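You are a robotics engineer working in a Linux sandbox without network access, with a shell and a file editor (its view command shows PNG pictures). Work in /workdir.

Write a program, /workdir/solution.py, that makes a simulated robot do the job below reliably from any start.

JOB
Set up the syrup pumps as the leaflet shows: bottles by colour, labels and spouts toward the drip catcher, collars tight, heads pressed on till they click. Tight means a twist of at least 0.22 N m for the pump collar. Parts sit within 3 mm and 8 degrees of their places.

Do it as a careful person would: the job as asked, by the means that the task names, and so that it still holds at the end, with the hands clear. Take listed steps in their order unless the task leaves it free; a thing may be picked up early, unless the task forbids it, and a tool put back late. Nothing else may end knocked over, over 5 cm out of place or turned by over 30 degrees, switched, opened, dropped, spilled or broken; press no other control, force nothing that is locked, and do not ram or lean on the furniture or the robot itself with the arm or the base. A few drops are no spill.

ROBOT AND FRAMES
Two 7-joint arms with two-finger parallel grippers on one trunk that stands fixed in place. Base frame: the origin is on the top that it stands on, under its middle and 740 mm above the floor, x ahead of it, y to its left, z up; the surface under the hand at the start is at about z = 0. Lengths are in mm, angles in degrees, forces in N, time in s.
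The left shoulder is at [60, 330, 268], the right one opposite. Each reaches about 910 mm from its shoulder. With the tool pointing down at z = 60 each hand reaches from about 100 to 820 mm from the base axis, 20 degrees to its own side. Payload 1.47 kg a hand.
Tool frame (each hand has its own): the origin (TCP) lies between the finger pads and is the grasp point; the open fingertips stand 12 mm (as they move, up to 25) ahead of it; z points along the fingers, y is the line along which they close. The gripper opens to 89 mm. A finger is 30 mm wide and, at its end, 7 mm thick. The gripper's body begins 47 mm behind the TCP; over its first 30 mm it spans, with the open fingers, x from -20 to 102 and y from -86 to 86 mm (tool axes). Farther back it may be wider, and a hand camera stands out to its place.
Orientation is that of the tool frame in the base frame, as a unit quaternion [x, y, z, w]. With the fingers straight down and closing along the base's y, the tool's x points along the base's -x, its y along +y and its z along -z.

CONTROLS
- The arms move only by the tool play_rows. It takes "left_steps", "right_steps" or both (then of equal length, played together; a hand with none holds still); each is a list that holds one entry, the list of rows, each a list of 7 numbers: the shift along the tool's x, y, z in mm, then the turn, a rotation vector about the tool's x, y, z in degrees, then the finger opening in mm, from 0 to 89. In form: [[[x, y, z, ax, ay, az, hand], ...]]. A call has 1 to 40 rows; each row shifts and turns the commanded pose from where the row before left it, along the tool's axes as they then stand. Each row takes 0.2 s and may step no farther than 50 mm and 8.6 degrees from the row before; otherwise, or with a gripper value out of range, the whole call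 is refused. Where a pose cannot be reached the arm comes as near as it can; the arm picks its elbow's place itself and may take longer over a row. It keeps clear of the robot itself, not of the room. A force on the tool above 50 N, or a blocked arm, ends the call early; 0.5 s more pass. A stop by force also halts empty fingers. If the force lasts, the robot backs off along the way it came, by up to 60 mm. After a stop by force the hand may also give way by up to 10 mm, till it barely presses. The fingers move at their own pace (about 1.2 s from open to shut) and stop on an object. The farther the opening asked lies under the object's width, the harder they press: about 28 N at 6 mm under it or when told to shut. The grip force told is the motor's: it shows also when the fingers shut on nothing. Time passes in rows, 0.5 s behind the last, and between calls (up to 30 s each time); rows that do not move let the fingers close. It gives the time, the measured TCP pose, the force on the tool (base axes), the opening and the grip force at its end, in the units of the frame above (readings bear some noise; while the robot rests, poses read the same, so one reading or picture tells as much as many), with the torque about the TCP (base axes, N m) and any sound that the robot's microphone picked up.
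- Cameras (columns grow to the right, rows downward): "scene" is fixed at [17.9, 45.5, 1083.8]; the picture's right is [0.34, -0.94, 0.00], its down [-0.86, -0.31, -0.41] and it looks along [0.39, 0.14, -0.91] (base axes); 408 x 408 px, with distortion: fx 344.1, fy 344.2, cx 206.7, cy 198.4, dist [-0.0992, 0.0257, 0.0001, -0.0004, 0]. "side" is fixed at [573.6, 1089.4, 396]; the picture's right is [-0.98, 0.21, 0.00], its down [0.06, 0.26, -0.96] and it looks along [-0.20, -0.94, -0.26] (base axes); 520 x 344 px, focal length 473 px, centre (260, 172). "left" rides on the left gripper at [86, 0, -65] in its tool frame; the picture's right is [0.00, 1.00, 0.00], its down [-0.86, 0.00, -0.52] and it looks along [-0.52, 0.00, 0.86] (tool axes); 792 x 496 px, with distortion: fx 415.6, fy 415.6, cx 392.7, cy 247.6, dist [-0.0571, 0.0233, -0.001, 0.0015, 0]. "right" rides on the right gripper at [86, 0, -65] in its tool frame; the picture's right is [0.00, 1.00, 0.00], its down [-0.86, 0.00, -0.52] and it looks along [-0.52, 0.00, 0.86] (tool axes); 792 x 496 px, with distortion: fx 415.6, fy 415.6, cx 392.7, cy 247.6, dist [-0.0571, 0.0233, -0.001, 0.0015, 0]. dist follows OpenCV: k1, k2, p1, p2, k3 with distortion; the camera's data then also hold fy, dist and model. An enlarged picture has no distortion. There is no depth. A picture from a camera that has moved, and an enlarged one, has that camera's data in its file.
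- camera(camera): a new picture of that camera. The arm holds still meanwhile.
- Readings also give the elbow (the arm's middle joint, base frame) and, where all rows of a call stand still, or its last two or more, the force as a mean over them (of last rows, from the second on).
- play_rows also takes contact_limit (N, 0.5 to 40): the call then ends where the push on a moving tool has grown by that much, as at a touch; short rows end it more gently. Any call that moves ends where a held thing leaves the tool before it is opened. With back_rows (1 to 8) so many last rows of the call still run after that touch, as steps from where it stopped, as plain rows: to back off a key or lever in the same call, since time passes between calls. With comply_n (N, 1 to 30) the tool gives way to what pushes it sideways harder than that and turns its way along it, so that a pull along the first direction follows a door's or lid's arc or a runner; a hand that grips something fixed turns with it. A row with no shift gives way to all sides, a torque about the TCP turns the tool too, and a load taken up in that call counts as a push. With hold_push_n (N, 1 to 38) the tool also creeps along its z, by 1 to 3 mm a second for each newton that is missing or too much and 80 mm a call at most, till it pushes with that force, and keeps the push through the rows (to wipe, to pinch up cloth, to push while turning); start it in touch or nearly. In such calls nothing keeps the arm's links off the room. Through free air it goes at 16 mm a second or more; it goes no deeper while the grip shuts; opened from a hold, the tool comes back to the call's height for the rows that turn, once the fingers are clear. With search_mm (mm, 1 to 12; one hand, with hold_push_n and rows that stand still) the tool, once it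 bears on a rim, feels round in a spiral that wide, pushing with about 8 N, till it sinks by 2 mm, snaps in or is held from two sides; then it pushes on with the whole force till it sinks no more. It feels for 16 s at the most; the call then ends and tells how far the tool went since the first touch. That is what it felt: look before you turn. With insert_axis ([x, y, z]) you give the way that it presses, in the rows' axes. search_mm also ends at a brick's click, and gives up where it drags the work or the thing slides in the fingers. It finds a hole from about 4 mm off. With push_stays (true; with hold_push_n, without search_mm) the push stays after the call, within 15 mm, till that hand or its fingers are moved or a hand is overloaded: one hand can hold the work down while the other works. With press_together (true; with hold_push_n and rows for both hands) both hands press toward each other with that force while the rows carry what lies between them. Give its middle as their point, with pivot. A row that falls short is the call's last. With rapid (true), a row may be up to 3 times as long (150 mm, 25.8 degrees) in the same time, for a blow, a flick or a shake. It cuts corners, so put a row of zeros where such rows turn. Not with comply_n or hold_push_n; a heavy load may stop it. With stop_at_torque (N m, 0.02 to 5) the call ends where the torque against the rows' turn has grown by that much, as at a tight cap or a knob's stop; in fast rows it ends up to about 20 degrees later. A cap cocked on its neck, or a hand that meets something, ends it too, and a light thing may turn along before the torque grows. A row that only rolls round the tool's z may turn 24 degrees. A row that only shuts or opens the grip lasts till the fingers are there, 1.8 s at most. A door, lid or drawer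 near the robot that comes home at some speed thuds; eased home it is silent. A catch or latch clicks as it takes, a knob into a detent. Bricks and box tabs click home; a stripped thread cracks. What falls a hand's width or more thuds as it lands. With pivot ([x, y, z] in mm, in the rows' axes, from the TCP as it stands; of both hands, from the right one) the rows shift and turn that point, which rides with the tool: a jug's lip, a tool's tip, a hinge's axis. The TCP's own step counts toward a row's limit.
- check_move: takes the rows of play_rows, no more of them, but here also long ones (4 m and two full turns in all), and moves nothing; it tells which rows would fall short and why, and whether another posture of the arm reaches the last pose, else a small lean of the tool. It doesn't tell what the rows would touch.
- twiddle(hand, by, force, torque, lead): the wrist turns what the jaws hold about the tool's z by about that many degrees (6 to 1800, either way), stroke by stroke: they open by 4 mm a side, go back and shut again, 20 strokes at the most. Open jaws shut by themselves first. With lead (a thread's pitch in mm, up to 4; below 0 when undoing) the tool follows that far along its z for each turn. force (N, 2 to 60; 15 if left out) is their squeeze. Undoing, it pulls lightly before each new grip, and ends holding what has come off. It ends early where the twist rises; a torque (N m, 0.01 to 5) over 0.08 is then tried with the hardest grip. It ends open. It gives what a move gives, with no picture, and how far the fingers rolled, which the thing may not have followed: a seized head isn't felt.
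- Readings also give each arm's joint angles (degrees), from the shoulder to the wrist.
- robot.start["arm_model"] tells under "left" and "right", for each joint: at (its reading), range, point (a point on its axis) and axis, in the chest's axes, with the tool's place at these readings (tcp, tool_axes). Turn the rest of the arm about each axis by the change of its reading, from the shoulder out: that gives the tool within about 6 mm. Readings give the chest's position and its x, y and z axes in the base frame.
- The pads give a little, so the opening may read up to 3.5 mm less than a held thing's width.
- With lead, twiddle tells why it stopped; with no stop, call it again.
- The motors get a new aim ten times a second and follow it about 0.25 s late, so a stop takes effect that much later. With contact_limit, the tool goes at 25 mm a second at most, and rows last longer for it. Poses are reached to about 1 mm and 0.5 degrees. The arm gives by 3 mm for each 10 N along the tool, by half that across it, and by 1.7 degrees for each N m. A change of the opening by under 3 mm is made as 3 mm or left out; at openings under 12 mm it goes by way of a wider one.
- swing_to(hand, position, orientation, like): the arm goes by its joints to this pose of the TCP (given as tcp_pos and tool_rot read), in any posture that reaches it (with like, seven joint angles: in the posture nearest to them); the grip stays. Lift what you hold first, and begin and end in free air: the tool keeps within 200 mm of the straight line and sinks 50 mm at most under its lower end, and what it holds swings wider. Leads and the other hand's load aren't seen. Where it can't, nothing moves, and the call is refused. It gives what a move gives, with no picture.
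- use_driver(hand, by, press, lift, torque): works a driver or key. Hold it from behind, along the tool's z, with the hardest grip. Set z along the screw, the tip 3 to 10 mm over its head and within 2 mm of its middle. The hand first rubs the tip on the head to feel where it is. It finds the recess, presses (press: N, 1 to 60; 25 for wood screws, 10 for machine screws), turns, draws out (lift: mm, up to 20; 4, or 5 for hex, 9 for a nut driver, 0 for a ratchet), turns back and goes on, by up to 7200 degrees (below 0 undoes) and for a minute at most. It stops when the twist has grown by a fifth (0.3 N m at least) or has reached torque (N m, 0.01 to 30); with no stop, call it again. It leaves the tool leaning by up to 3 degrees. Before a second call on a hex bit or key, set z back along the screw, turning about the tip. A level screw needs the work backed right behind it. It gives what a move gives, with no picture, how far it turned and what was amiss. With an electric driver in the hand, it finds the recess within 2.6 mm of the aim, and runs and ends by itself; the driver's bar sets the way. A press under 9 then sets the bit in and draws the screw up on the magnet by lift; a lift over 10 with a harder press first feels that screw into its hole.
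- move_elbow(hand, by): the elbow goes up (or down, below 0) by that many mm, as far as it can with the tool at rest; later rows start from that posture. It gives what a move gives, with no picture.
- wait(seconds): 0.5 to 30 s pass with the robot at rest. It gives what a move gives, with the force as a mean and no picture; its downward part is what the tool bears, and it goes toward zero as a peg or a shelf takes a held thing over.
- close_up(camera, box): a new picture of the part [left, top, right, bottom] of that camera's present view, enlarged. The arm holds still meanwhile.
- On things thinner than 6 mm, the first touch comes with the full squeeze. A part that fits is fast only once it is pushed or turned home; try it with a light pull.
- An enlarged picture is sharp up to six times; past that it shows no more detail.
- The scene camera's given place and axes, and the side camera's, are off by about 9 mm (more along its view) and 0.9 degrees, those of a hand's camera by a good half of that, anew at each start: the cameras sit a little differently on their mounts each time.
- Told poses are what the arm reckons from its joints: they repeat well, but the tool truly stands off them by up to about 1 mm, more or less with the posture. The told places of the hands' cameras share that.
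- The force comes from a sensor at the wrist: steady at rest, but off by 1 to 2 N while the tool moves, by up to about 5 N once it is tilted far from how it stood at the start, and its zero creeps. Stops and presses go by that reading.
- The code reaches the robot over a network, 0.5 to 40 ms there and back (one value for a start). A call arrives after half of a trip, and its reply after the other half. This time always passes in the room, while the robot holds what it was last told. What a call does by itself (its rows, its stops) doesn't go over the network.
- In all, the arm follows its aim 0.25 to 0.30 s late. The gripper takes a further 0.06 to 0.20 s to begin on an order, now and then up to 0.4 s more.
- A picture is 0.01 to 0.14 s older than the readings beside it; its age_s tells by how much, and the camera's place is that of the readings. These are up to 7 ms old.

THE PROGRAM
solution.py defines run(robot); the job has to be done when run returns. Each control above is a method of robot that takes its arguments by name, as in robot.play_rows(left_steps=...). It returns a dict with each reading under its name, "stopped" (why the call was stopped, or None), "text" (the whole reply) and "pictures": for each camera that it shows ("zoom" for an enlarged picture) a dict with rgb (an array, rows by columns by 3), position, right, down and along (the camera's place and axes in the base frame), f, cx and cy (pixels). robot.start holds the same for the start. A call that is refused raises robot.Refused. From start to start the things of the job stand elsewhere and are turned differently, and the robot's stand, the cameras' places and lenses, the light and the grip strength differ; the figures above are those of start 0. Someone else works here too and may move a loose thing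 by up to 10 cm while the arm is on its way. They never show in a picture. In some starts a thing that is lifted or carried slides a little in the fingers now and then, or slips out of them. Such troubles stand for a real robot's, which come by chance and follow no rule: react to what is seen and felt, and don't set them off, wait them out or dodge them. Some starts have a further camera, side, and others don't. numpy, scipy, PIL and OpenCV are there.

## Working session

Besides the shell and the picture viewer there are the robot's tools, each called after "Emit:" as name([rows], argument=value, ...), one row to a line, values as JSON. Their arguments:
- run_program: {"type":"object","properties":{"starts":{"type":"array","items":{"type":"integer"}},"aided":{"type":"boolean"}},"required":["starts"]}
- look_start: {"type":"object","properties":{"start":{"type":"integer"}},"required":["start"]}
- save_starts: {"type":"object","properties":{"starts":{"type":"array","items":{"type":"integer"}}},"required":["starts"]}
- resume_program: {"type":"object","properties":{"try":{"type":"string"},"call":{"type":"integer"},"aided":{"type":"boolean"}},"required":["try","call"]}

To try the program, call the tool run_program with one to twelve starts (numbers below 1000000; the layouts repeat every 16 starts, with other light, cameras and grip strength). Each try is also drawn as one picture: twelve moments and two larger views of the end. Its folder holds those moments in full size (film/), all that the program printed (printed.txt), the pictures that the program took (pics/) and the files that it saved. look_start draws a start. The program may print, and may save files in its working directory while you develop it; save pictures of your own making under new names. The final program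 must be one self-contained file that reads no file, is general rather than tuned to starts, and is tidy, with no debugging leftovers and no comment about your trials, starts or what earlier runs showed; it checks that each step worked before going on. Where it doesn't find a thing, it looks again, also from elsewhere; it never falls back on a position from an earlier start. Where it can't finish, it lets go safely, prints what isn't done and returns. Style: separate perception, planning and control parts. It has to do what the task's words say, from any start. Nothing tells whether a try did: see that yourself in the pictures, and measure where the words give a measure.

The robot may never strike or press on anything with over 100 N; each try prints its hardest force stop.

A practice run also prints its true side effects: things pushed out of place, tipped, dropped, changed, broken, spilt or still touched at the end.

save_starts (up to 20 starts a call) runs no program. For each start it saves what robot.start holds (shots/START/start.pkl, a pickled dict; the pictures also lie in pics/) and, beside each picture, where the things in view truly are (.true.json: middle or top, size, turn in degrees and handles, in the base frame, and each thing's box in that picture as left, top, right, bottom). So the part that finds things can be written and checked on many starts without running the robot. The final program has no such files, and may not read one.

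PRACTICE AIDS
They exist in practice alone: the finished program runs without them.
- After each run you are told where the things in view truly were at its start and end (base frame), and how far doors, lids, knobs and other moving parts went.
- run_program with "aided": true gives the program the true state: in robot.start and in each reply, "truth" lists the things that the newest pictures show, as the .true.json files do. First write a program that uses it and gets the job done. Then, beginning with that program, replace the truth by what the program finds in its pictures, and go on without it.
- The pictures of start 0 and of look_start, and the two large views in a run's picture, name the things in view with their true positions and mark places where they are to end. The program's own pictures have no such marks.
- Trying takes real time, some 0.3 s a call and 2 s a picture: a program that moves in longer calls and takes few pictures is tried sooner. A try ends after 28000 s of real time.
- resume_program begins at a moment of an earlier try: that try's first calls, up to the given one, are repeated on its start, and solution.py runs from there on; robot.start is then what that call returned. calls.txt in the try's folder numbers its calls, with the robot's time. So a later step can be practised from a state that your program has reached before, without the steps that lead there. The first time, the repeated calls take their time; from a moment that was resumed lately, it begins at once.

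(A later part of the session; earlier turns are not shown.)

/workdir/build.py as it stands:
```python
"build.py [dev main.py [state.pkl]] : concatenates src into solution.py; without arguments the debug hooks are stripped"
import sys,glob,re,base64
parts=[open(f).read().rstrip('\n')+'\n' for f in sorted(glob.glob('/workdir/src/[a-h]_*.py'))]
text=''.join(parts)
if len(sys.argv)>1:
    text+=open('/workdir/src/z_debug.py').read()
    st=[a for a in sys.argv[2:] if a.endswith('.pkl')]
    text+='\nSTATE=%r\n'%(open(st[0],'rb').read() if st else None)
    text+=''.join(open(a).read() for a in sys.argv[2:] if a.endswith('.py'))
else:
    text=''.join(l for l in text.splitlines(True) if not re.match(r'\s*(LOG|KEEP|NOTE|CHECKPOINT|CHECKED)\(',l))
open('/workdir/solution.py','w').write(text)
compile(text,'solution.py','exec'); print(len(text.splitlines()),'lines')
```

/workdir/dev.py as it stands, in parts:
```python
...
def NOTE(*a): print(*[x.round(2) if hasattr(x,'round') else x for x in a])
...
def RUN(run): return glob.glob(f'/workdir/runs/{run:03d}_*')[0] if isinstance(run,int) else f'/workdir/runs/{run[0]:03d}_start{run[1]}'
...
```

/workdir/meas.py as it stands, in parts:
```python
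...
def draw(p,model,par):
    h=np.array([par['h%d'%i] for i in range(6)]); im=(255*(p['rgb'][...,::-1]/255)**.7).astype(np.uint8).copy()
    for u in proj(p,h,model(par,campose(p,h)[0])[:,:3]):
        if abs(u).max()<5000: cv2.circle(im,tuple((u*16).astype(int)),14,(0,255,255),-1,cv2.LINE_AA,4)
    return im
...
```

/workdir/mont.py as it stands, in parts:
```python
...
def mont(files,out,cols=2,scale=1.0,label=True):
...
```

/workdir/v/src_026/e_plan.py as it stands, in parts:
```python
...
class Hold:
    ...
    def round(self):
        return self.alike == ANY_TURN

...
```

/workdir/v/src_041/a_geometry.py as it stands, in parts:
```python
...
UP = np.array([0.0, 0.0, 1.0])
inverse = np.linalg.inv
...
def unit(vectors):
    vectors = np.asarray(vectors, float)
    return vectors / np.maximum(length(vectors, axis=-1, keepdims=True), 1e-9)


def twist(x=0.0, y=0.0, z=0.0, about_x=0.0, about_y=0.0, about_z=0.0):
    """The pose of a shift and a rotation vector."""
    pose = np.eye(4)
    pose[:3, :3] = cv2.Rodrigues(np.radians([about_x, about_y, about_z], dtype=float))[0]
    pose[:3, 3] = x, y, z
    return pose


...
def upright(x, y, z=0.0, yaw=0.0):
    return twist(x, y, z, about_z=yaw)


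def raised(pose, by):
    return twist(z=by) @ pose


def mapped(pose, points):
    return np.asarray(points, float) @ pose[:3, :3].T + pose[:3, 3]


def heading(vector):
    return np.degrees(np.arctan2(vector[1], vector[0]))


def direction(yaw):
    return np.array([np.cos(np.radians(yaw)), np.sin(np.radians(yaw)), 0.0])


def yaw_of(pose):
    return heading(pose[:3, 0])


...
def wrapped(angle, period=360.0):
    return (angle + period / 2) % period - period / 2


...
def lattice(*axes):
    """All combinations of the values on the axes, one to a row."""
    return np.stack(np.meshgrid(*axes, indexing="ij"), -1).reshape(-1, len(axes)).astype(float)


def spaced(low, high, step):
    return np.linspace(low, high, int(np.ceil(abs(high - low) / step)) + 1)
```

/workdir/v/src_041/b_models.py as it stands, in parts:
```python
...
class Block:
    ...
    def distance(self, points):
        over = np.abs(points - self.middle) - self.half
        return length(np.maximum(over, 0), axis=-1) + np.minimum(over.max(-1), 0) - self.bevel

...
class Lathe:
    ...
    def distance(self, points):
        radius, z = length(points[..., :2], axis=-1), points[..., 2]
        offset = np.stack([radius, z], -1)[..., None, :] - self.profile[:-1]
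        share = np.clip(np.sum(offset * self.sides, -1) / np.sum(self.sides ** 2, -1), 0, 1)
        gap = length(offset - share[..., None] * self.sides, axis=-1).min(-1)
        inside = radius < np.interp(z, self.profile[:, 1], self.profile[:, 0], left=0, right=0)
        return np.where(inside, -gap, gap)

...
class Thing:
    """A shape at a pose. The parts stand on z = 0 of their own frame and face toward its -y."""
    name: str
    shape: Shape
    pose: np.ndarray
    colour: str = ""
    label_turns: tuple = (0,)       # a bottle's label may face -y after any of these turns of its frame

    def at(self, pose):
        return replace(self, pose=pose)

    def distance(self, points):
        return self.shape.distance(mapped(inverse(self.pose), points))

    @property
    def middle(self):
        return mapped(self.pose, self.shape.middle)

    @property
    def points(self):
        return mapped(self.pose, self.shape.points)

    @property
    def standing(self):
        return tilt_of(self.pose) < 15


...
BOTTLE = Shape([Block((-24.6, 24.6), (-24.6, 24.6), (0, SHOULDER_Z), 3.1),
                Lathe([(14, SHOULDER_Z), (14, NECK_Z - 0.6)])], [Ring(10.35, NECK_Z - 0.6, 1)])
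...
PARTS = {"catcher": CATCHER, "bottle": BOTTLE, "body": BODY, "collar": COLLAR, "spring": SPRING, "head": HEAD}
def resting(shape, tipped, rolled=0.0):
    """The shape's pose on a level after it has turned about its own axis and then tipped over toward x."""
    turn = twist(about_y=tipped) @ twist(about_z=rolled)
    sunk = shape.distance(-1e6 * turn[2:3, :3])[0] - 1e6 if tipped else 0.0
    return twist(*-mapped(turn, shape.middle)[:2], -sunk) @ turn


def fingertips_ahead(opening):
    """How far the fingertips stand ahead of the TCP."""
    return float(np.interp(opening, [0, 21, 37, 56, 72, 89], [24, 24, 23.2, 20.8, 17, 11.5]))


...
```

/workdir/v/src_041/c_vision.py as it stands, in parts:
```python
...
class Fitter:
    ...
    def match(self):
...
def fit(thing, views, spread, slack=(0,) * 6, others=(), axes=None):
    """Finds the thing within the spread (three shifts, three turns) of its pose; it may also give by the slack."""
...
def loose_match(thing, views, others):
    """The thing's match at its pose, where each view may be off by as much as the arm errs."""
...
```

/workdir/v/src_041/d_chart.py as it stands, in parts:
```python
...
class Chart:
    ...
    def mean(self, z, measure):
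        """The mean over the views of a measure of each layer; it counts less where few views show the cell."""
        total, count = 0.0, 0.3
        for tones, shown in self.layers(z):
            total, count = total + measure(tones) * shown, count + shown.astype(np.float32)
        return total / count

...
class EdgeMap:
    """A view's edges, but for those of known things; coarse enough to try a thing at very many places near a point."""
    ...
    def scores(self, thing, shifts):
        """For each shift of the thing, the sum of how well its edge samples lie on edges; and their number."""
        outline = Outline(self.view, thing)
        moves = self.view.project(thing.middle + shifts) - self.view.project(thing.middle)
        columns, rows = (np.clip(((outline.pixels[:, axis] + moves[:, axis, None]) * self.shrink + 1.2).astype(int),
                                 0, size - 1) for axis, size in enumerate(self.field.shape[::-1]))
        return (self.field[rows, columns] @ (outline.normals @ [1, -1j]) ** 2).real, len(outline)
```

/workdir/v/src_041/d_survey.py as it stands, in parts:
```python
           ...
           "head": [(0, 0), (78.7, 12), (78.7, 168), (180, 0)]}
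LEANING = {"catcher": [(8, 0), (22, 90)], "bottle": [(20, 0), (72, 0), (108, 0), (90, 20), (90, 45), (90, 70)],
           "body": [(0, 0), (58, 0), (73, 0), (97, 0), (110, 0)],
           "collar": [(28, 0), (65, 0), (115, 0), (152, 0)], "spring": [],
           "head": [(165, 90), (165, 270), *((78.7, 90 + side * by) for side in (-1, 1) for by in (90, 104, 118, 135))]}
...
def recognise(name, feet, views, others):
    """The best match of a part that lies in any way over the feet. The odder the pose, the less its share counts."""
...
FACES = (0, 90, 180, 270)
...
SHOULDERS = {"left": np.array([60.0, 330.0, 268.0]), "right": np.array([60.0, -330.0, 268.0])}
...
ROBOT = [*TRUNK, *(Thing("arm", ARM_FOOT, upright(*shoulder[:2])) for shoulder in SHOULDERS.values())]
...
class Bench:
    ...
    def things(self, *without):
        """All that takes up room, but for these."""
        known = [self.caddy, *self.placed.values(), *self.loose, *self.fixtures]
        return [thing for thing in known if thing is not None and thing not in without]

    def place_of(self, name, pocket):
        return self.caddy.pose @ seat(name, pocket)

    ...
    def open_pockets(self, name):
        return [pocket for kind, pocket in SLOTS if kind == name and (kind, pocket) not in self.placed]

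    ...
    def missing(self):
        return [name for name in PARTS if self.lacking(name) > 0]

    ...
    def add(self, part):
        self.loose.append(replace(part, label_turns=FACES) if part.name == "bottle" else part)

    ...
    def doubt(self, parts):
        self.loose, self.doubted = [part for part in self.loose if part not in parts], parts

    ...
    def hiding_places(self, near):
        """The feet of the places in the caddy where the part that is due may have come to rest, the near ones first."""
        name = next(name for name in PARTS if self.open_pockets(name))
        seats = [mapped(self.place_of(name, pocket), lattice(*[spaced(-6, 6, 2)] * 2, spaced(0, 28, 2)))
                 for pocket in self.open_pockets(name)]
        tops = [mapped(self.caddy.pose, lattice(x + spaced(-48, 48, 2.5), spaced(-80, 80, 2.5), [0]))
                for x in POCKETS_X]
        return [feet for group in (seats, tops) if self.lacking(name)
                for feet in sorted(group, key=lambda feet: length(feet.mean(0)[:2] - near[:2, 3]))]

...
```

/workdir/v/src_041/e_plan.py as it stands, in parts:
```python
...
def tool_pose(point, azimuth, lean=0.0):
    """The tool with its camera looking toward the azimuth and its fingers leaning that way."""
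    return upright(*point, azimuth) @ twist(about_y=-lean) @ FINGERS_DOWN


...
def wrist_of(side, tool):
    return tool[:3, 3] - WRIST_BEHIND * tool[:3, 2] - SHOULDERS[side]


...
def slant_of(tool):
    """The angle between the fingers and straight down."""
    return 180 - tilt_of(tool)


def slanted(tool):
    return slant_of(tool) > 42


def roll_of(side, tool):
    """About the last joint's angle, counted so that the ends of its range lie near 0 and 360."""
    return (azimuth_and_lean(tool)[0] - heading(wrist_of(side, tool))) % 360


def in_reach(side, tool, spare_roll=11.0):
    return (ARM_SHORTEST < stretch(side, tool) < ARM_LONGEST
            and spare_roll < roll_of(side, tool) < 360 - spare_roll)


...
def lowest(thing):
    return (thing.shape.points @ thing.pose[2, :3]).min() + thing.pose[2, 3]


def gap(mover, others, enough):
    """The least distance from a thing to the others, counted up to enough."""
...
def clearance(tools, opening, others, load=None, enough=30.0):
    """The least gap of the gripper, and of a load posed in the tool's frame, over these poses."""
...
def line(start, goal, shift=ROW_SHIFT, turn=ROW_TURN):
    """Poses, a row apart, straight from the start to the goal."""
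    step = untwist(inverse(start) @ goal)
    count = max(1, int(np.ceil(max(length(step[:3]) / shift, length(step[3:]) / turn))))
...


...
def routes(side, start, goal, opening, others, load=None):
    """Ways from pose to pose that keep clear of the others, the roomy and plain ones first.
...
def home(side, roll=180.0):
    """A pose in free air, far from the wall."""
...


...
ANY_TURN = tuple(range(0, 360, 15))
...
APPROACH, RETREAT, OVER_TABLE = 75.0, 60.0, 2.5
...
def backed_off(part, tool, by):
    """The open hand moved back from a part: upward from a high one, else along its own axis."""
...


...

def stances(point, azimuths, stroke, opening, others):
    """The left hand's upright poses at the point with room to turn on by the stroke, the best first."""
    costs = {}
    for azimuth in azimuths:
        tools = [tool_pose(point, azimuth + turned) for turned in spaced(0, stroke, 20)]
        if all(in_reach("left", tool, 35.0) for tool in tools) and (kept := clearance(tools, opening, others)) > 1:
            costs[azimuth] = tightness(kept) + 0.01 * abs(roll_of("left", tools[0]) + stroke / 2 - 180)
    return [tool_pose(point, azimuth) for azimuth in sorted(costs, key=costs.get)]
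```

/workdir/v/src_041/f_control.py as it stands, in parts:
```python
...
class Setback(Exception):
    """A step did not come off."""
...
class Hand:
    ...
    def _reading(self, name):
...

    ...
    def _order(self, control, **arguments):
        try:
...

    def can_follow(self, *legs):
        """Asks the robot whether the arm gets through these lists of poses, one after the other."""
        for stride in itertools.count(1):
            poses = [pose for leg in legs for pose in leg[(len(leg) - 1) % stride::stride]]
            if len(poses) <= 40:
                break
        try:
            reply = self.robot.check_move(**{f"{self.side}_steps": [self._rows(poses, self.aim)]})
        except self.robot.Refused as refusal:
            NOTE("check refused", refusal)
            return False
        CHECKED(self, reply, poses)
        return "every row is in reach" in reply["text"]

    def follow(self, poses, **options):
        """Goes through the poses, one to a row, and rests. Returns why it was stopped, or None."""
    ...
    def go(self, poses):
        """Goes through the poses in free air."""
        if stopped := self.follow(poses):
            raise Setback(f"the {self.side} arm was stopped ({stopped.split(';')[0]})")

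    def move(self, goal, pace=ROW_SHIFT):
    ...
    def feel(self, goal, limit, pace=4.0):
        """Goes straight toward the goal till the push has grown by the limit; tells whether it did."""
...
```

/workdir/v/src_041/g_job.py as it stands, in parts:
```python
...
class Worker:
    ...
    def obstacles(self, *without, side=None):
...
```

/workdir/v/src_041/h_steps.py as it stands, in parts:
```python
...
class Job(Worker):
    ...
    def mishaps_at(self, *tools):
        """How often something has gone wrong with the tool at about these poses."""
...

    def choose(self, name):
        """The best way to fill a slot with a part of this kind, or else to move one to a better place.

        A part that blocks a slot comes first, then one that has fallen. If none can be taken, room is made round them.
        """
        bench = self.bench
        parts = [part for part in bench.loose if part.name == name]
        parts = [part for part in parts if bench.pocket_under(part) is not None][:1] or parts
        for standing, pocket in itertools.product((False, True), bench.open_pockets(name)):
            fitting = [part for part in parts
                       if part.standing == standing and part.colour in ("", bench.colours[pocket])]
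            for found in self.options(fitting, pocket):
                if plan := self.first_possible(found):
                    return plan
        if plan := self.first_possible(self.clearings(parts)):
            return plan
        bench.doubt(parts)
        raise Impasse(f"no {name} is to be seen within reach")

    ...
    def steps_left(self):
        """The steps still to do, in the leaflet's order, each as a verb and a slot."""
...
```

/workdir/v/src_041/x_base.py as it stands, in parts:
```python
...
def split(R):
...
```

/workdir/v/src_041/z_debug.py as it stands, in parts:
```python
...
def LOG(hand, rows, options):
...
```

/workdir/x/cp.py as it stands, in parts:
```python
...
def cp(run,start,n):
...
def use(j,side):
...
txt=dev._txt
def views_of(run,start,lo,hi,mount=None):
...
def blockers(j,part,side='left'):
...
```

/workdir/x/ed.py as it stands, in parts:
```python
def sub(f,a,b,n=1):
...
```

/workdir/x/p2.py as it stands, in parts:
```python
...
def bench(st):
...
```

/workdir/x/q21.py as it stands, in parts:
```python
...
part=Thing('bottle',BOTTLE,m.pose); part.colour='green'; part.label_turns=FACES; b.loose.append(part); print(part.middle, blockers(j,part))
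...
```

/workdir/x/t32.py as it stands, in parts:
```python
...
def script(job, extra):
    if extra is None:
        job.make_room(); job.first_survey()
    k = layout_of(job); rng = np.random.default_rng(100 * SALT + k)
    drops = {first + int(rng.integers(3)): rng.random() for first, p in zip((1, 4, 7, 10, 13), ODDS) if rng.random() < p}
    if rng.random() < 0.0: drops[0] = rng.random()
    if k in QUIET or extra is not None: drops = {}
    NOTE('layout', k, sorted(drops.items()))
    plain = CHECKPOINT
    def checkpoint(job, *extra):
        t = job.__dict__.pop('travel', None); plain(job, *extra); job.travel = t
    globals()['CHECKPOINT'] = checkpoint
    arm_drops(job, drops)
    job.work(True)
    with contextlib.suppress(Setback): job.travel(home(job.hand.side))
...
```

```bash
cd /workdir; python3 - <<'E'
import glob,re
seen=set()
for f in sorted(glob.glob('runs/03[0-9]_start*/log.txt')+glob.glob('runs/040_start*/log.txt')):
    L=open(f).read().split('\n'); st=int(f.split('start')[1].split('/')[0]); plan=''
    for i,l in enumerate(L):
        if re.match(r'\s+v\d+ plan',l): plan=l.split('plan')[1].split('>')[0]+'>'
        if "the held thing left the tool'" in l and l.startswith(' #'):
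            m=re.match(r' #(\d+) \S+ (\w) (\d+)r .*?at \[([^]]*)\].*row (\d+)',l)
            if (st,m[1]) in seen: continue
            seen.add((st,m[1]))
            nxt=next((x for x in L[i:] if re.match(r'\s+v\d+ (plan|END|SETBACK no)',x)),'')
            print(f[5:8],st,plan[:44],'| row',m[5],'/',m[3],'at',[round(float(a)) for a in m[4].split()],'|',re.sub(r'\s+',' ',nxt).split('>')[0][:60])
E
grep -n "examined\|novelties\|SETBACK\|DROPPED\| station" runs/040_start98/log.txt | cut -c1-260 | sed -n 1,14p
```

```text
030 21  <spring [265. 320.   0.] -0> | row 7 / 16 at [319, 267, 156] |  v404 plan <spring [345. 191. 35.] -48 tilt 90 ax 132
030 22  <catcher [ 347. -102.    0.] 57> | row 4 / 4 at [347, -103, 73] |  v171 plan <catcher [ 350. -103. 0.] 56
030 22  <collar [303.  47.   0.] 0> | row 4 / 15 at [363, 124, 68] |  v412 plan <collar [159. 34. 20.] -180 tilt 180 ax -66
030 3  <body [624. 305.  17.] 43> | row 23 / 23 at [281, 420, 199] |  v96 plan <bottlered [410. 454. -0.] -6
030 30  <catcher [ 257. -253.    0.] 43> | row 20 / 31 at [439, 48, 134] |  v205 plan <catcher [417. 18. 0.] 9
030 30  <catcher [417.  18.   0.] 9> | row 6 / 21 at [430, 63, 87] |  v271 plan <catcher [419. 11. 0.] 12
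030 30  <bottleorange [417. 438.  -0.] 70> | row 4 / 4 at [417, 439, 136] |  v398 plan <bottleorange [417. 441. -0.] 70
031 1  <body [601. 377.  17.] 51> | row 11 / 14 at [550, 202, 244] | 
031 22  <bottlegreen [819. 474.  -0.] -3> | row 8 / 40 at [806, 387, 269] |  v181 plan <bottlegreen [762. 510. 25.] 44 tilt 90 ax 25
031 22  <bottleorange [494. 361.   0.] 68> | row 6 / 18 at [488, 320, 200] |  v345 plan <bottleorange [531. 319. 25.] -45 tilt 89 ax 5
031 25  <spring [67. 43.  0.] -0> | row 33 / 33 at [520, 157, 82] |  v542 plan <spring [500. 138. 0.] -170
031 3  <bottlegreen [713. 527.   0.] -159> | row 9 / 34 at [688, 436, 288] |  v248 plan <bottlegreen [686. 492. 25.] 115 tilt 90 ax 133
031 3  <spring [ 36. 163.   0.] -0> | row 11 / 35 at [84, 103, 219] |  v667 plan <spring [52. 74. -0.] 114
031 40  <body [754. 328.  17.] 31> | row 10 / 20 at [569, 297, 200] |  v350 plan <body [639. 351. 3.] 164 tilt 85 ax 164
032 48  <bottlered [450. 520.  -0.] 21> | row 19 / 40 at [539, 234, 150] |  v270 plan <bottlered [539. 241. -0.] -28
032 58  <bottlered [514. 486.  -0.] 128> | row 4 / 4 at [512, 486, 137] |  v193 plan <bottlered [511. 486. -0.] 128
032 58  <body [578. 220.  17.] 34> | row 9 / 10 at [578, 220, 296] |  v308 plan <body [577. 221. 17.] 34
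032 58  <body [560. 317.   3.] 26 tilt 85 ax 26> | row 13 / 30 at [519, 272, 137] | 
033 70  <bottlegreen [818. 475.  -0.] -3> | row 15 / 40 at [781, 276, 178] |  v198 plan <bottlegreen [785. 251. -0.] 52
034 72  <spring [476.  58.   0.] 0> | row 10 / 28 at [473, 214, 169] |  v475 plan <spring [480. 180. 0.] -19
034 75  <catcher [ 331. -198.    0.] 85> | row 13 / 28 at [401, -8, 137] |  v178 plan <catcher [365. -14. 0.] -44
034 76  <spring [106. 205.   0.] -0> | row 15 / 15 at [203, -180, 82] |  v507 plan <spring [ 198. -155. -0.] 171
039 88  <bottlegreen [715. 504.   0.] 66> | row 4 / 4 at [716, 503, 129] |  v176 plan <bottlegreen [718. 500. 0.] 65
039 88  <spring [476.  57.   0.] -0> | row 11 / 28 at [472, 218, 184] |  v651 plan <spring [215. 129. 0.] 0
039 90  <collar [ 300. -100.    0.] 15> | row 4 / 4 at [300, -101, 68] |  v359 plan <collar [ 296. -100. -0.] 69
039 92  <collar [ 67. 124.   0.] 0> | row 4 / 4 at [74, 113, 67] |  v302 plan <collar [ 63. 125. 0.] -132
039 92  <collar [250.  77.  -0.] 134> | row 5 / 17 at [334, 114, 81] |  v441 plan <collar [302. 94. -0.] -65
039 93  <bottlered [643. 479.  -0.] 33> | row 3 / 3 at [640, 477, 131] |  v334 plan <bottlered [641. 477. -0.] 40
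039 93  <body [434. 136.  51.] -42 tilt 107 ax 137> | row 28 / 40 at [378, -34, 201] | 
039 94  <collar [  41. -117.    0.] 0> | row 7 / 12 at [199, -71, 83] |  v570 plan <collar [ 157. -103. 26.] 151 tilt 139 ax -14
040 101  <collar [ 24. 101.  -0.] 0> | row 7 / 17 at [351, -125, 76] |  v443 plan <collar [ 301. -190. 20.] -165 tilt 180 ax -8
040 102  <bottlered [613. 558.  -0.] 169> | row 4 / 4 at [612, 558, 130] |  v232 plan <bottlered [613. 563. -0.] 174
040 99  <bottlegreen [715. 597.  -0.] -124> | row 7 / 37 at [697, 487, 188] |  v185 plan <bottlegreen [723. 552. -0.] -178
89:  v111 sight station [[219.35 242.34   0.  ] yaw -122.93 tilt 0.0 share 0.92 n 159] [-1.52 -0.39  0.    0.   -0.    0.16]
114:  v131 sight station [[219.02 241.73   0.  ] yaw -123.04 tilt 0.0 share 0.85 n 265] [-0.83 -0.33  0.   -0.   -0.    0.05]
138:  v150 DROPPED bottle 8 [292.73 294.59 142.18]
139:  v150 SETBACK injected drop
164:  v203 station [[218.   240.81   0.  ] yaw -123.15 tilt 0.0 share 0.51 n 2205]
166:  v203 novelties (([211.39 191.02   0.  ] 0.28) ([292.81 287.6    0.  ] 0.28) ([ 286.1  -104.46    0.  ] 0.17) ([357.45 444.81   0.  ] 0.11))
171:  v212 examined [291.69 294.2   24.  ] False 3 ((bottle [[257.78 239.31  80.09] yaw -128.95 tilt 106.9 share 0.13 n 363]))
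175:  v221 examined [198.73 151.87  24.  ] False 3 ((bottle [[236.64 199.58  35.62] yaw -123.36 tilt 90.0 share 0.27 n 327]))
179:  v230 examined [264.48 311.97  -0.  ] False 3 ((bottle [[175.04 242.82  46.13] yaw -52.46 tilt 90.0 share 0.35 n 430]))
183:  v239 examined [218.   240.81   0.  ] False 3 ((bottle [[147.25 204.25  44.86] yaw 3.07 tilt 90.0 share 0.39 n 391]))
187:  v248 examined [171.52 169.64   0.  ] False 3 ((bottle [[131.23 174.87  52.44] yaw 146.12 tilt 90.0 share 0.35 n 391]))
191:  v257 examined [211.39 191.02   0.  ] False 3 ((bottle [[258.26 244.44 100.68] yaw 53.40 tilt 113.7 share 0.19 n 334]))
195:  v266 examined [292.81 287.6    0.  ] False 3 ((bottle [[239.61 214.94  60.83] yaw -160.82 tilt 94.8 share 0.18 n 343]))
199:  v275 examined [ 286.1  -104.46    0.  ] False 3 ((bottle [[262.74 -91.17  50.62] yaw 86.77 tilt 90.0 share 0.04 n 431]))
```

```bash
cd /workdir/x; cat ed.py; grep -n "^def \|^class " ../src/a_geometry.py ../src/d_chart.py; grep -n -A6 "^def spaced\|^def lattice\|^def twist" ../src/a_geometry.py; grep -n -A22 "^class Ground" ../src/*.py | cut -d- -f3- | cut -c1-140
```

```text
def sub(f,a,b,n=1):
    f='/workdir/src/'+f; s=open(f).read(); assert s.count(a)>=1,(f,a); open(f,'w').write(s.replace(a,b) if n==0 else s.replace(a,b,n))
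def between(f,a,b,new):
    f='/workdir/src/'+f; s=open(f).read(); i=s.index(a); j=s.index(b,i) if b else len(s); open(f,'w').write(s[:i]+new+s[j:])
A,B,C,D,S,P,F,G,H,Z='a_geometry.py b_models.py c_vision.py d_chart.py d_survey.py e_plan.py f_control.py g_job.py h_steps.py z_debug.py'.split()
../src/a_geometry.py:30:def unit(vectors):
../src/a_geometry.py:35:def twist(x=0.0, y=0.0, z=0.0, about_x=0.0, about_y=0.0, about_z=0.0):
../src/a_geometry.py:43:def untwist(pose):
../src/a_geometry.py:48:def upright(x, y, z=0.0, yaw=0.0):
../src/a_geometry.py:52:def raised(pose, by):
../src/a_geometry.py:56:def mapped(pose, points):
../src/a_geometry.py:60:def heading(vector):
../src/a_geometry.py:64:def direction(yaw):
../src/a_geometry.py:68:def yaw_of(pose):
../src/a_geometry.py:72:def tilt_of(pose):
../src/a_geometry.py:76:def wrapped(angle, period=360.0):
../src/a_geometry.py:80:def apart(first, second):
../src/a_geometry.py:85:def angle_between(first, second):
../src/a_geometry.py:89:def lattice(*axes):
../src/a_geometry.py:94:def spaced(low, high, step):
../src/d_chart.py:10:class Chart:
../src/d_chart.py:59:def edge_directions(tones):
../src/d_chart.py:65:def top_outline(shape, z):
../src/d_chart.py:73:def new_edges(now, before, z):
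../src/d_chart.py:84:def new_patches(views, earlier, come, gone):
../src/d_chart.py:100:class Ground:
../src/d_chart.py:123:class EdgeMap:
35:def twist(x=0.0, y=0.0, z=0.0, about_x=0.0, about_y=0.0, about_z=0.0):
36-    """The pose of a shift and a rotation vector."""
37-    pose = np.eye(4)
38-    pose[:3, :3] = cv2.Rodrigues(np.radians([about_x, about_y, about_z], dtype=float))[0]
39-    pose[:3, 3] = x, y, z
40-    return pose
41-
--
89:def lattice(*axes):
90-    """All combinations of the values on the axes, one to a row."""
91-    return np.stack(np.meshgrid(*axes, indexing="ij"), -1).reshape(-1, len(axes)).astype(float)
92-
93-
94:def spaced(low, high, step):
95-    return np.linspace(low, high, int(np.ceil(abs(high - low) / step)) + 1)
96-
../src/d_chart.py:100:class Ground:
    """The heights of the table and of the low things on it, around a point."""
    STEP, REACH, HIGHEST = 3.0, 210.0, 62.0

    def __init__(self, things, centre):
        self.low, self.heights = centre[:2] - self.REACH, np.zeros((int(2 * self.REACH / self.STEP),) * 2)
        for thing in things:
            if thing.name != "wall" and thing.distance(centre[None])[0] < self.REACH:
                points = mapped(thing.pose, thing.shape.skin)
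                points = points[points[:, 2] < self.HIGHEST]
                np.maximum.at(self.heights, self.cells(points), points[:, 2])
        self.heights = ndimage.minimum_filter(self.heights, 2)

    def cells(self, points):
        cells = np.clip((points[..., :2] - self.low) / self.STEP, 0, len(self.heights) - 1).astype(int)
        return cells[..., 0], cells[..., 1]

    def lifts(self, thing, shifts):
        """For each shift of a thing that rests on the table, how much higher it rests there."""
        points = thing.points[::max(1, len(thing.shape.points) // 80)]
        return np.maximum((self.heights[self.cells(points + shifts[:, None])] - points[:, 2]).max(1), 0)
```

```bash
cd /workdir/x; cat > e40.py <<'E'
from ed import *
sub(F,'''        """Goes through the poses in free air."""
        if stopped := self.follow(poses):
            raise Setback(f"the {self.side} arm was stopped ({stopped.split(';')[0]})")
''','''        """Goes through the poses in free air. A slanted hand goes bit by bit, with an eye on the elbow."""
        stride = 6 if any(map(slanted, poses)) else len(poses)
        for first in range(0, len(poses), stride):
            if stopped := self.follow(poses[first:first + stride]):
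                raise Setback(f"the {self.side} arm was stopped ({stopped.split(';')[0]})")
            if slanted(self.pose) and self.elbow_sunk:
                self._order(self.robot.move_elbow, hand=self.side, by=150)
                LOG(self, [], {"elbow": self._reading("elbow")})
''')
sub(F,'''    def can_follow(self, *legs):''','''    @property
    def elbow_sunk(self):
        """Whether the elbow has swung down to one side, so that the forearm comes near the things."""
        elbow = self._reading("elbow") - SHOULDERS[self.side]
        return elbow[2] < 160 and abs(elbow @ direction(heading(wrist_of(self.side, self.pose)) + 90)) > 120

    def can_follow(self, *legs):''')
sub(P,'''def stances(point,''','''def raking_way(side, part, point, shift, attitude, others):
    """The shut hand's poses above, behind and beyond a point of the part; None if it has no room for them."""
    tips = mapped(attitude, lattice((-15, 15), (-7, 7), [fingertips_ahead(0)]))
    tool = twist(*point[:2] - tips.mean(0)[:2], max(lowest(part), 0) + OVER_TABLE - tips[:, 2].min()) @ attitude
    beyond = twist(*shift - 15 * unit(shift)) @ tool
    for back in spaced(15, 45, 6):
        behind = twist(*-back * unit(shift)) @ tool
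        down = line(behind, backed_off(part, behind, APPROACH), 15)
        if (not all(in_reach(side, pose) for pose in (down[-1], behind, beyond))
                or clearance([behind], 0, others, enough=5.0) < 2):
            return None
        if clearance([behind, *down], 0, [part], enough=5.0) > 3:
            way = [*down, *line(behind, beyond, 15), *line(beyond, raised(beyond, 130))]
            return (down[-1], behind, beyond) if clearance(way, 0, others, enough=5.0) > 2 else None
    return None


def rakes(side, part, others):
    """Ways to push a part into the open with the shut fingertips; those that gain the most room come first."""
    def room(point):
        return min(other.distance(np.array([[*point[:2], 100.0]]))[0] for other in others)

    def slides(shift):
        return all(gap(part.at(twist(*share * shift) @ part.pose), others, 5.0) > min(gap(part, others, 5.0), 3) - 1
                   for share in (0.25, 0.5, 0.75, 1))

    count = int(np.ceil(part.shape.height / 45))
    points = mapped(part.pose, np.outer(np.arange(count) + 0.5, UP * part.shape.height / count))
    shifts = [shift for stroke in (90, 50) for way in ANY_TURN if slides(shift := stroke * direction(way))]
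    attitudes = [twist(0, 0, 0, *lean * direction(way)) @ tool_pose((0, 0, 0), azimuth)
                 for lean in (0, 12, 24, 36) for way in (ANY_TURN[::3] if lean else [0]) for azimuth in ANY_TURN[::2]]
    for point, shift in sorted(itertools.product(points, shifts), key=lambda push: -room(sum(push)))[:40]:
        if room(point + shift) > room(point) + 15:
            ways = (raking_way(side, part, point, shift, attitude, others) for attitude in attitudes)
            yield from itertools.islice(filter(None, ways), 2)


def stances(point,''')
sub(H,'''    def choose(self, name):''','''    def rake(self, part):
        """Pushes a part into the open, unless that has been tried on it in vain. Tells whether it did."""
        self.use("left")
        hand = self.hand
        hand.asked = 0.0
        for above, behind, beyond in itertools.islice(rakes(hand.side, part, self.obstacles(part)), 20):
            there = next(routes(hand.side, hand.aim, above, 0, self.obstacles()), None)
            if there and hand.can_follow(there, [behind], [beyond]):
                NOTE("rake", part, behind[:3, 3], beyond[:3, 3], slant_of(behind), self.mishaps_at(behind, beyond))
                if self.mishaps_at(behind, beyond):
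                    return False
                hand.go(there)
                if not hand.feel(behind, 4):
                    hand.feel(beyond, 6)
                return True
        return False

    def choose(self, name):''')
sub(H,'''        bench.doubt(parts)
''','''        if any(map(self.rake, parts)):
            raise Setback(f"the {name} had to be pushed into the open")
        bench.doubt(parts)
''')
sub(S,'''        seats = [mapped(self.place_of(name, pocket), lattice(*[spaced(-6, 6, 2)] * 2, spaced(0, 28, 2)))
                 for pocket in self.open_pockets(name)]
''','''        reach = min(0.5 * PARTS[name].radius, 33.0)
        seats = [mapped(self.place_of(name, pocket), lattice(*[spaced(-reach, reach, 2.5)] * 2, spaced(0, 28, 2.5)))
                 for pocket in self.open_pockets(name)]
''')
E
python3 e40.py; cd ..; python3 build.py dev; head -c 600 dev.py; cd x; cat > q32.py <<'E'
from cp import *
import time
for st,n in ((97,352),(102,379),(96,421)):
    j=cp(40,st,n); name=j.steps_left()[0][1][0]; B=inverse(j.bench.caddy.pose)
    for p in [p for p in j.bench.loose if p.name==name]:
        t=time.time(); print(st,txt(p),mapped(B,p.middle).round())
        for a,b,c in itertools.islice(rakes('left',p,j.obstacles(p)),5):
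            print('   ',round(time.time()-t,1),mapped(B,mapped(b,UP*24)).round(),mapped(B,mapped(c,UP*24)).round(),round(slant_of(b)),round(roll_of('left',b)),bool(next(routes('left',home('left'),a,0,j.obstacles()),None)))
        print('  t',time.time()-t)
E
OMP_NUM_THREADS=1 python3 q32.py 2>&1 | cut -c1-300; cat q21.py
```

```text
2901 lines
"offline helpers: loads the source parts into one namespace"
import glob,pickle,time,sys
def NOTE(*a): print(*[x.round(2) if hasattr(x,'round') else x for x in a])
for f in sorted(glob.glob('/workdir/src/[a-h]_*.py')): exec(compile(open(f).read(),f,'exec'))
from mont import mont
def L(f): return pickle.load(open(f,'rb'))
def draw(view,things,others=(),gamma=.7):
    im=(255*(view.rgb[...,::-1]/255)**gamma).astype(np.uint8).copy()
    for t in things:
        o=Outline(view,t,[x for x in others if x is not t])
        if not len(o): continue
        off,cl=o.nearest_edges(max(1.2,.5*o.scale))
 97 <collar [427. -41.  -0.] 0> [ 82. 105.  10.]
  t 4.3429577350616455
102 <body [541. 281.   3.] 147 tilt 85 ax 147> [ 24. 100.  10.]
    0.5 [ 94. 100.   6.] [ 40. 179.   6.] 12 216 True
    0.5 [97. 95.  5.] [ 40. 179.   5.] 12 247 True
    1.4 [50. 86. 10.] [ 18. 176.  10.] 36 123 True
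    1.5 [50. 86. 10.] [ 18. 176.  10.] 36 303 True
    2.4 [45. 85. 12.] [ 38. 180.  12.] 36 333 True
  t 2.4413094520568848
96 <spring [336. 251.  34.] 113> [49. 23. 46.]
  t 10.03611445426941
from cp import *
j=cp(39,91,100); b=j.bench; b.loose=[t for t in b.loose if t.colour!='green']
vs=views_of(39,91,169,177); feet=feet_around(np.array([[564,260,0.],[564+40,260,0],[564-40,260,0]]))
O=b.things()+ROBOT
t=time.time(); m=recognise('bottle',feet,vs,O); print(show(m),time.time()-t, m.pose[2,:3].round(2))
part=Thing('bottle',BOTTLE,m.pose); part.colour='green'; part.label_turns=FACES; b.loose.append(part); print(part.middle, blockers(j,part))
j.hand.aim=home('left'); t=time.time(); p=j.choose('bottle'); print(time.time()-t)
```

```bash
cd /workdir/x; cat > q33.py <<'E'
from cp import *
import time
j=cp(40,97,352); B=inverse(j.bench.caddy.pose); p=[p for p in j.bench.loose if p.name=='collar'][0]; O=j.obstacles(p)
lf=j.bench.fixtures[0]; print(mapped(B@lf.pose,np.array([[-210,0,0],[210,0,0.]])).round(), gap(p,O,30), [(o.name,mapped(B,o.middle).round()) for o in O if o.name in('spring','head')])
room=lambda q: min(o.distance(np.array([[*q[:2],100.]]))[0] for o in O)
for way in ANY_TURN:
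    for s in (90,50):
        sh=s*direction(way); g=[gap(p.at(twist(*k*sh)@p.pose),O,5.) for k in (.25,.5,.75,1)]
        if min(g)>2: print(round(wrapped(way-yaw_of(j.bench.caddy.pose))),s,round(room(p.middle)),round(room(p.middle+sh)))
j=cp(40,98,140); b=j.bench; print(txt(b.loose)); b.loose=[t for t in b.loose if not(t.name=='bottle' and t.colour=='red')]
print(b.missing(), txt(list(b.placed.values())))
vs=views_of(40,98,203,212); feet=b.hiding_places(upright(292,294))[0]; print(len(vs),feet.shape,feet.mean(0))
t=time.time(); m=recognise('bottle',feet,vs,b.things()+ROBOT); print(txt(m),time.time()-t); part=Thing('bottle',BOTTLE,m.pose,'red',FACES); print(part.middle)
mont([draw(v,[part],b.things()) for v in vs],'/workdir/v/m.png',3,.6)
b.loose.append(part); print(blockers(j,part))
E
OMP_NUM_THREADS=1 python3 q33.py 2>&1 | cut -c1-700
```

```text
[[-328.   93.   -0.]
 [  91.  126.    0.]] 2.015068579873514 [('head', array([458.,  -4.,  14.])), ('head', array([281.,  14.,  14.])), ('head', array([213., -88.,  14.])), ('spring', array([198.,   8.,  12.])), ('spring', array([138., 193.,  12.])), ('spring', array([ 104., -115.,   12.]))]
-175 90 48 40
-175 50 48 45
-10 90 48 71
-10 50 48 46
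5 90 48 85
(<body [577. 215.  17.] 30> <body [634. 248.  17.] 30> <body [690. 281.  17.] 30> <bottleorange [391. 135.  -0.] -131> <bottlered [380. 425.  -0.] -164> <head [ 167. -118.    0.] -129> <head [ 127. -156.    0.] -39> <head [265. -84.   0.] -112> <collar [344.  66.   0.] 0> <collar [  56. -112.    0.] 0> <collar [101.   8.   0.] 0> <spring [395.  -0.   0.] -0> <spring [315.  16.   0.] -0> <spring [128.  71.   0.] -0>)
['bottle'] (<catcher [187. 261.   8.] 57> <bottlegreen [246. 223.  10.] -122>)
3 (10192, 3) [292.48 294.33  24.  ]
[[229.87 220.14  55.08] yaw -129.97 tilt 90.0 share 0.19 n 354] 102.30129337310791
[264.2  274.35  55.08]
{(80, 'OK'): 57, (50, ('bottle',)): 43, (50, 'OK'): 18, (50, 'reach'): 11}
```

View /workdir/v/m.png

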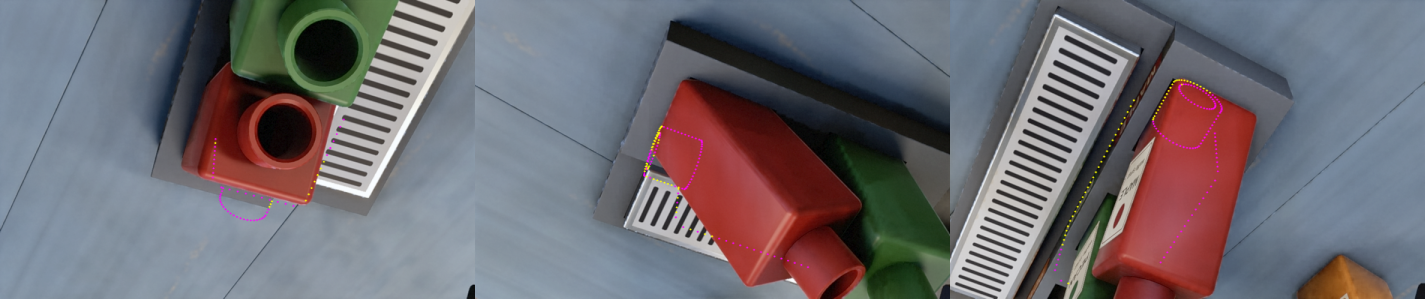

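```bash
cd /workdir/x; sed -n 123,138p ../src/d_chart.py; grep -n -A12 "^def loose_match" ../src/c_vision.py; cat > q34.py <<'E'
from cp import *
j=cp(40,98,140); b=j.bench; b.loose=[t for t in b.loose if not(t.name=='bottle' and t.colour=='red')]
vs=views_of(40,98,203,212); O=b.things()+ROBOT
pose=upright(280,274,10,-123)@resting(BOTTLE,20,0); th=Thing('bottle',BOTTLE,pose); print(th.middle)
m=fit(th,vs,(3,3,4,9,9,4),others=O,axes=twist(*th.middle)); print(txt(m),txt(loose_match(th.at(m.pose),vs,O)),th.at(m.pose).middle)
centre=np.array([292.5,294.3,24]); maps=[EdgeMap(v,centre,[]) for v in vs]
for name,t in (('true',th.at(m.pose)),('wrong',Thing('bottle',BOTTLE,upright(264.2,274.35,30.5,57)@resting(BOTTLE,90,0)))):
    print(name,[(e.scores(t,np.zeros((1,3)))) for e in maps])
mont([draw(v,[th.at(m.pose)],b.things()) for v in vs],'/workdir/v/m.png',3,.6)
E
OMP_NUM_THREADS=1 python3 q34.py 2>&1 | cut -c1-400; cd ..; grep -h "SETBACK" runs/03[3-9]*/log.txt runs/040*/log.txt | sed 's/.*SETBACK//; s/row [0-9]*/row/' | sort | uniq -c | sort -rn | cut -c1-130
```

```text
class EdgeMap:
    """A view's edges, but for those of known things; coarse enough to try a thing at very many places near a point."""

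    def __init__(self, view, point, known):
        self.view, self.shrink = view, min(1.0, 1.3 * length(view.eye - point) / view.focal[0])
        small, free = (cv2.resize(image, None, fx=self.shrink, fy=self.shrink, interpolation=cv2.INTER_AREA)
                       for image in (view.tones, view.uncovered(known, 3)))
        self.field = np.pad(ndimage.gaussian_filter(edge_directions(small) * free, 1.2).astype(np.complex64), 1)

    def scores(self, thing, shifts):
        """For each shift of the thing, the sum of how well its edge samples lie on edges; and their number."""
        outline = Outline(self.view, thing)
        moves = self.view.project(thing.middle + shifts) - self.view.project(thing.middle)
        columns, rows = (np.clip(((outline.pixels[:, axis] + moves[:, axis, None]) * self.shrink + 1.2).astype(int),
                                 0, size - 1) for axis, size in enumerate(self.field.shape[::-1]))
        return (self.field[rows, columns] @ (outline.normals @ [1, -1j]) ** 2).real, len(outline)
256:def loose_match(thing, views, others):
257-    """The thing's match at its pose, where each view may be off by as much as the arm errs."""
258-    matches = []
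259-    for view in views:
260-        fitter = Fitter(thing, [view], others, twist(*thing.middle))
261-        for reach in (1.4, 0.8, 0.5):
262-            fitter.settle(np.array([1, 1, 1, 0.2, 0.2, 0.2]), reach)
263-        matches.append(fitter.match())
264-    count = sum(match.count for match in matches)
265-    return Match(thing.pose, sum(match.share * match.count for match in matches) / max(count, 1), count)
266-
267-
268-def calibrate(mount, views, caddy, spread, others=(), close_view=None):
[280.   274.    77.84]
[[298.85 303.06  24.04] yaw -124.35 tilt 33.0 share 0.68 n 350] [[298.85 303.06  24.04] yaw -124.35 tilt 33.0 share 0.81 n 345] [279.99 273.64  77.85]
true [(array([101.86]), 165), (array([86.67]), 160), (array([61.28]), 96)]
wrong [(array([3.61]), 99), (array([14.91]), 181), (array([38.36]), 179)]
     40  injected drop
     12  the left arm was stopped (stopped in row (left hand): the held thing left the tool)
     12  no collar is to be seen within reach
      9  no spring is to be seen within reach
      6  the caddy does not show
      6  no bottle is to be seen within reach
      5  the fingers did not close on the collar
      2  the spring is not where it was
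      2  the head is not where it was
      2  the fingers did not close on the head
      2  the caddy is not where it was
      2  no body is to be seen within reach
      1  the spring does not go in
      1  the left arm was stopped (stopped in row (left hand): the arm was blocked (forearm on something outside))
      1  the left arm was stopped (stopped in row (left hand): the arm was blocked (arm near the other arm))
      1  the left arm was stopped (out of reach)
      1  the head does not go in
      1  the fingers met something beside the head
      1  the fingers met something beside the catcher
      1  the fingers did not close on the spring
      1  the collar is not on its seat
      1  the bottle is not in the fingers
      1  the body is not where it was
```

```bash
cd /workdir/x; cat > e41.py <<'E'
from ed import *
sub(S,'''        reach = min(0.5 * PARTS[name].radius, 33.0)
        seats = [mapped(self.place_of(name, pocket), lattice(*[spaced(-reach, reach, 2.5)] * 2, spaced(0, 28, 2.5)))
                 for pocket in self.open_pockets(name)]
''','''        reach, step = (27, 3) if name in ("bottle", "head") else (6, 2)     # these may lean, or stick out sideways
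        around = lattice(*[spaced(-reach, reach, step)] * 2, spaced(0, 28, step))
        seats = [mapped(self.place_of(name, pocket), around) for pocket in self.open_pockets(name)]
''')
sub(S,'''LEANING = {"catcher": [(8, 0), (22, 90)], "bottle": [(20, 0), (72, 0), (108, 0), (90, 20), (90, 45), (90, 70)],
''','''LEANING = {"catcher": [(8, 0), (22, 90)],
           "bottle": [(18, 0), (32, 0), (72, 0), (108, 0), (90, 20), (90, 45), (90, 70)],
''')
E
python3 e41.py; cat > q35.py <<'E'
from cp import *
j=cp(40,98,140); b=j.bench; b.loose=[t for t in b.loose if not(t.name=='bottle' and t.colour=='red')]
vs=views_of(40,98,203,212); feet=b.hiding_places(upright(292,294))[0]; print(len(vs),feet.shape,feet.mean(0))
t=time.time(); m=recognise('bottle',feet,vs,b.things()+ROBOT); print(txt(m),time.time()-t); part=Thing('bottle',BOTTLE,m.pose,'red',FACES); print(part.middle)
b.loose.append(part); print(blockers(j,part)); b.loose=[t for t in b.loose if t.colour!='orange']; j.hand.aim=home('left'); p=j.choose('bottle')
# a head on its stem
import re
log=open(RUN((34,72))+'/log.txt').read()
ns=[int(x) for x in re.findall(r'v(\d+) (?:placed head|sight head)',log)]; print(ns)
n0=int(re.findall(r'v(\d+) placed head',log)[0]); j=cp(34,72,n0+1); b=j.bench
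head=b.placed.pop(('head',1)); vs=[v for v in views_of(34,72,n0-1,n0+12)][:3]; print([v.n for v in vs],txt(head),b.missing())
t=time.time(); m=recognise('head',b.hiding_places(head.pose)[0],vs,b.things()+ROBOT); print(txt(m),time.time()-t)
E
OMP_NUM_THREADS=1 python3 q35.py 2>&1 | cut -c1-300
```

```text
3 (3971, 3) [292.48 294.33  24.  ]
[[298.84 301.32  22.54] yaw -123.63 tilt 32.0 share 0.70 n 372] 69.72726035118103
[280.01 273.01  76.96]
{(80, 'OK'): 55, (80, ('caddy', 'bottle')): 14, (80, ('bottle',)): 1, (50, 'OK'): 40}
  v0 plan <bottlered [299. 301.  23.] -124 tilt 32 ax -124> left t180 l60 [-13.   0.  88.] pick s28 r49 rel s60 r91 [ 250. -200.    0.] None 26.86
[512, 528, 528, 531, 549, 553, 569, 569, 572, 587, 591, 605, 605, 608, 624]
[528, 531] <head [385. 357. 176.] -55> ['head']
[[384.46 356.21 176.43] yaw -55.04 tilt 0.0 share 0.80 n 298] 45.30835032463074
```

```bash
cd /workdir; sed -e 's/k = layout_of(job); rng = /k = layout_of(job); SALT, ODDS = (5, (0.3, 0.5, 0.6, 0.6, 0.8)) if k in (2, 5, 6) else (6, (0.3, 1.0, 0.35, 0.35, 0.6)); rng = /' x/t32.py > x/t33.py; grep -c "if k in (2, 5, 6)" x/t33.py; python3 build.py dev x/t33.py
```

```text
1
2943 lines
```

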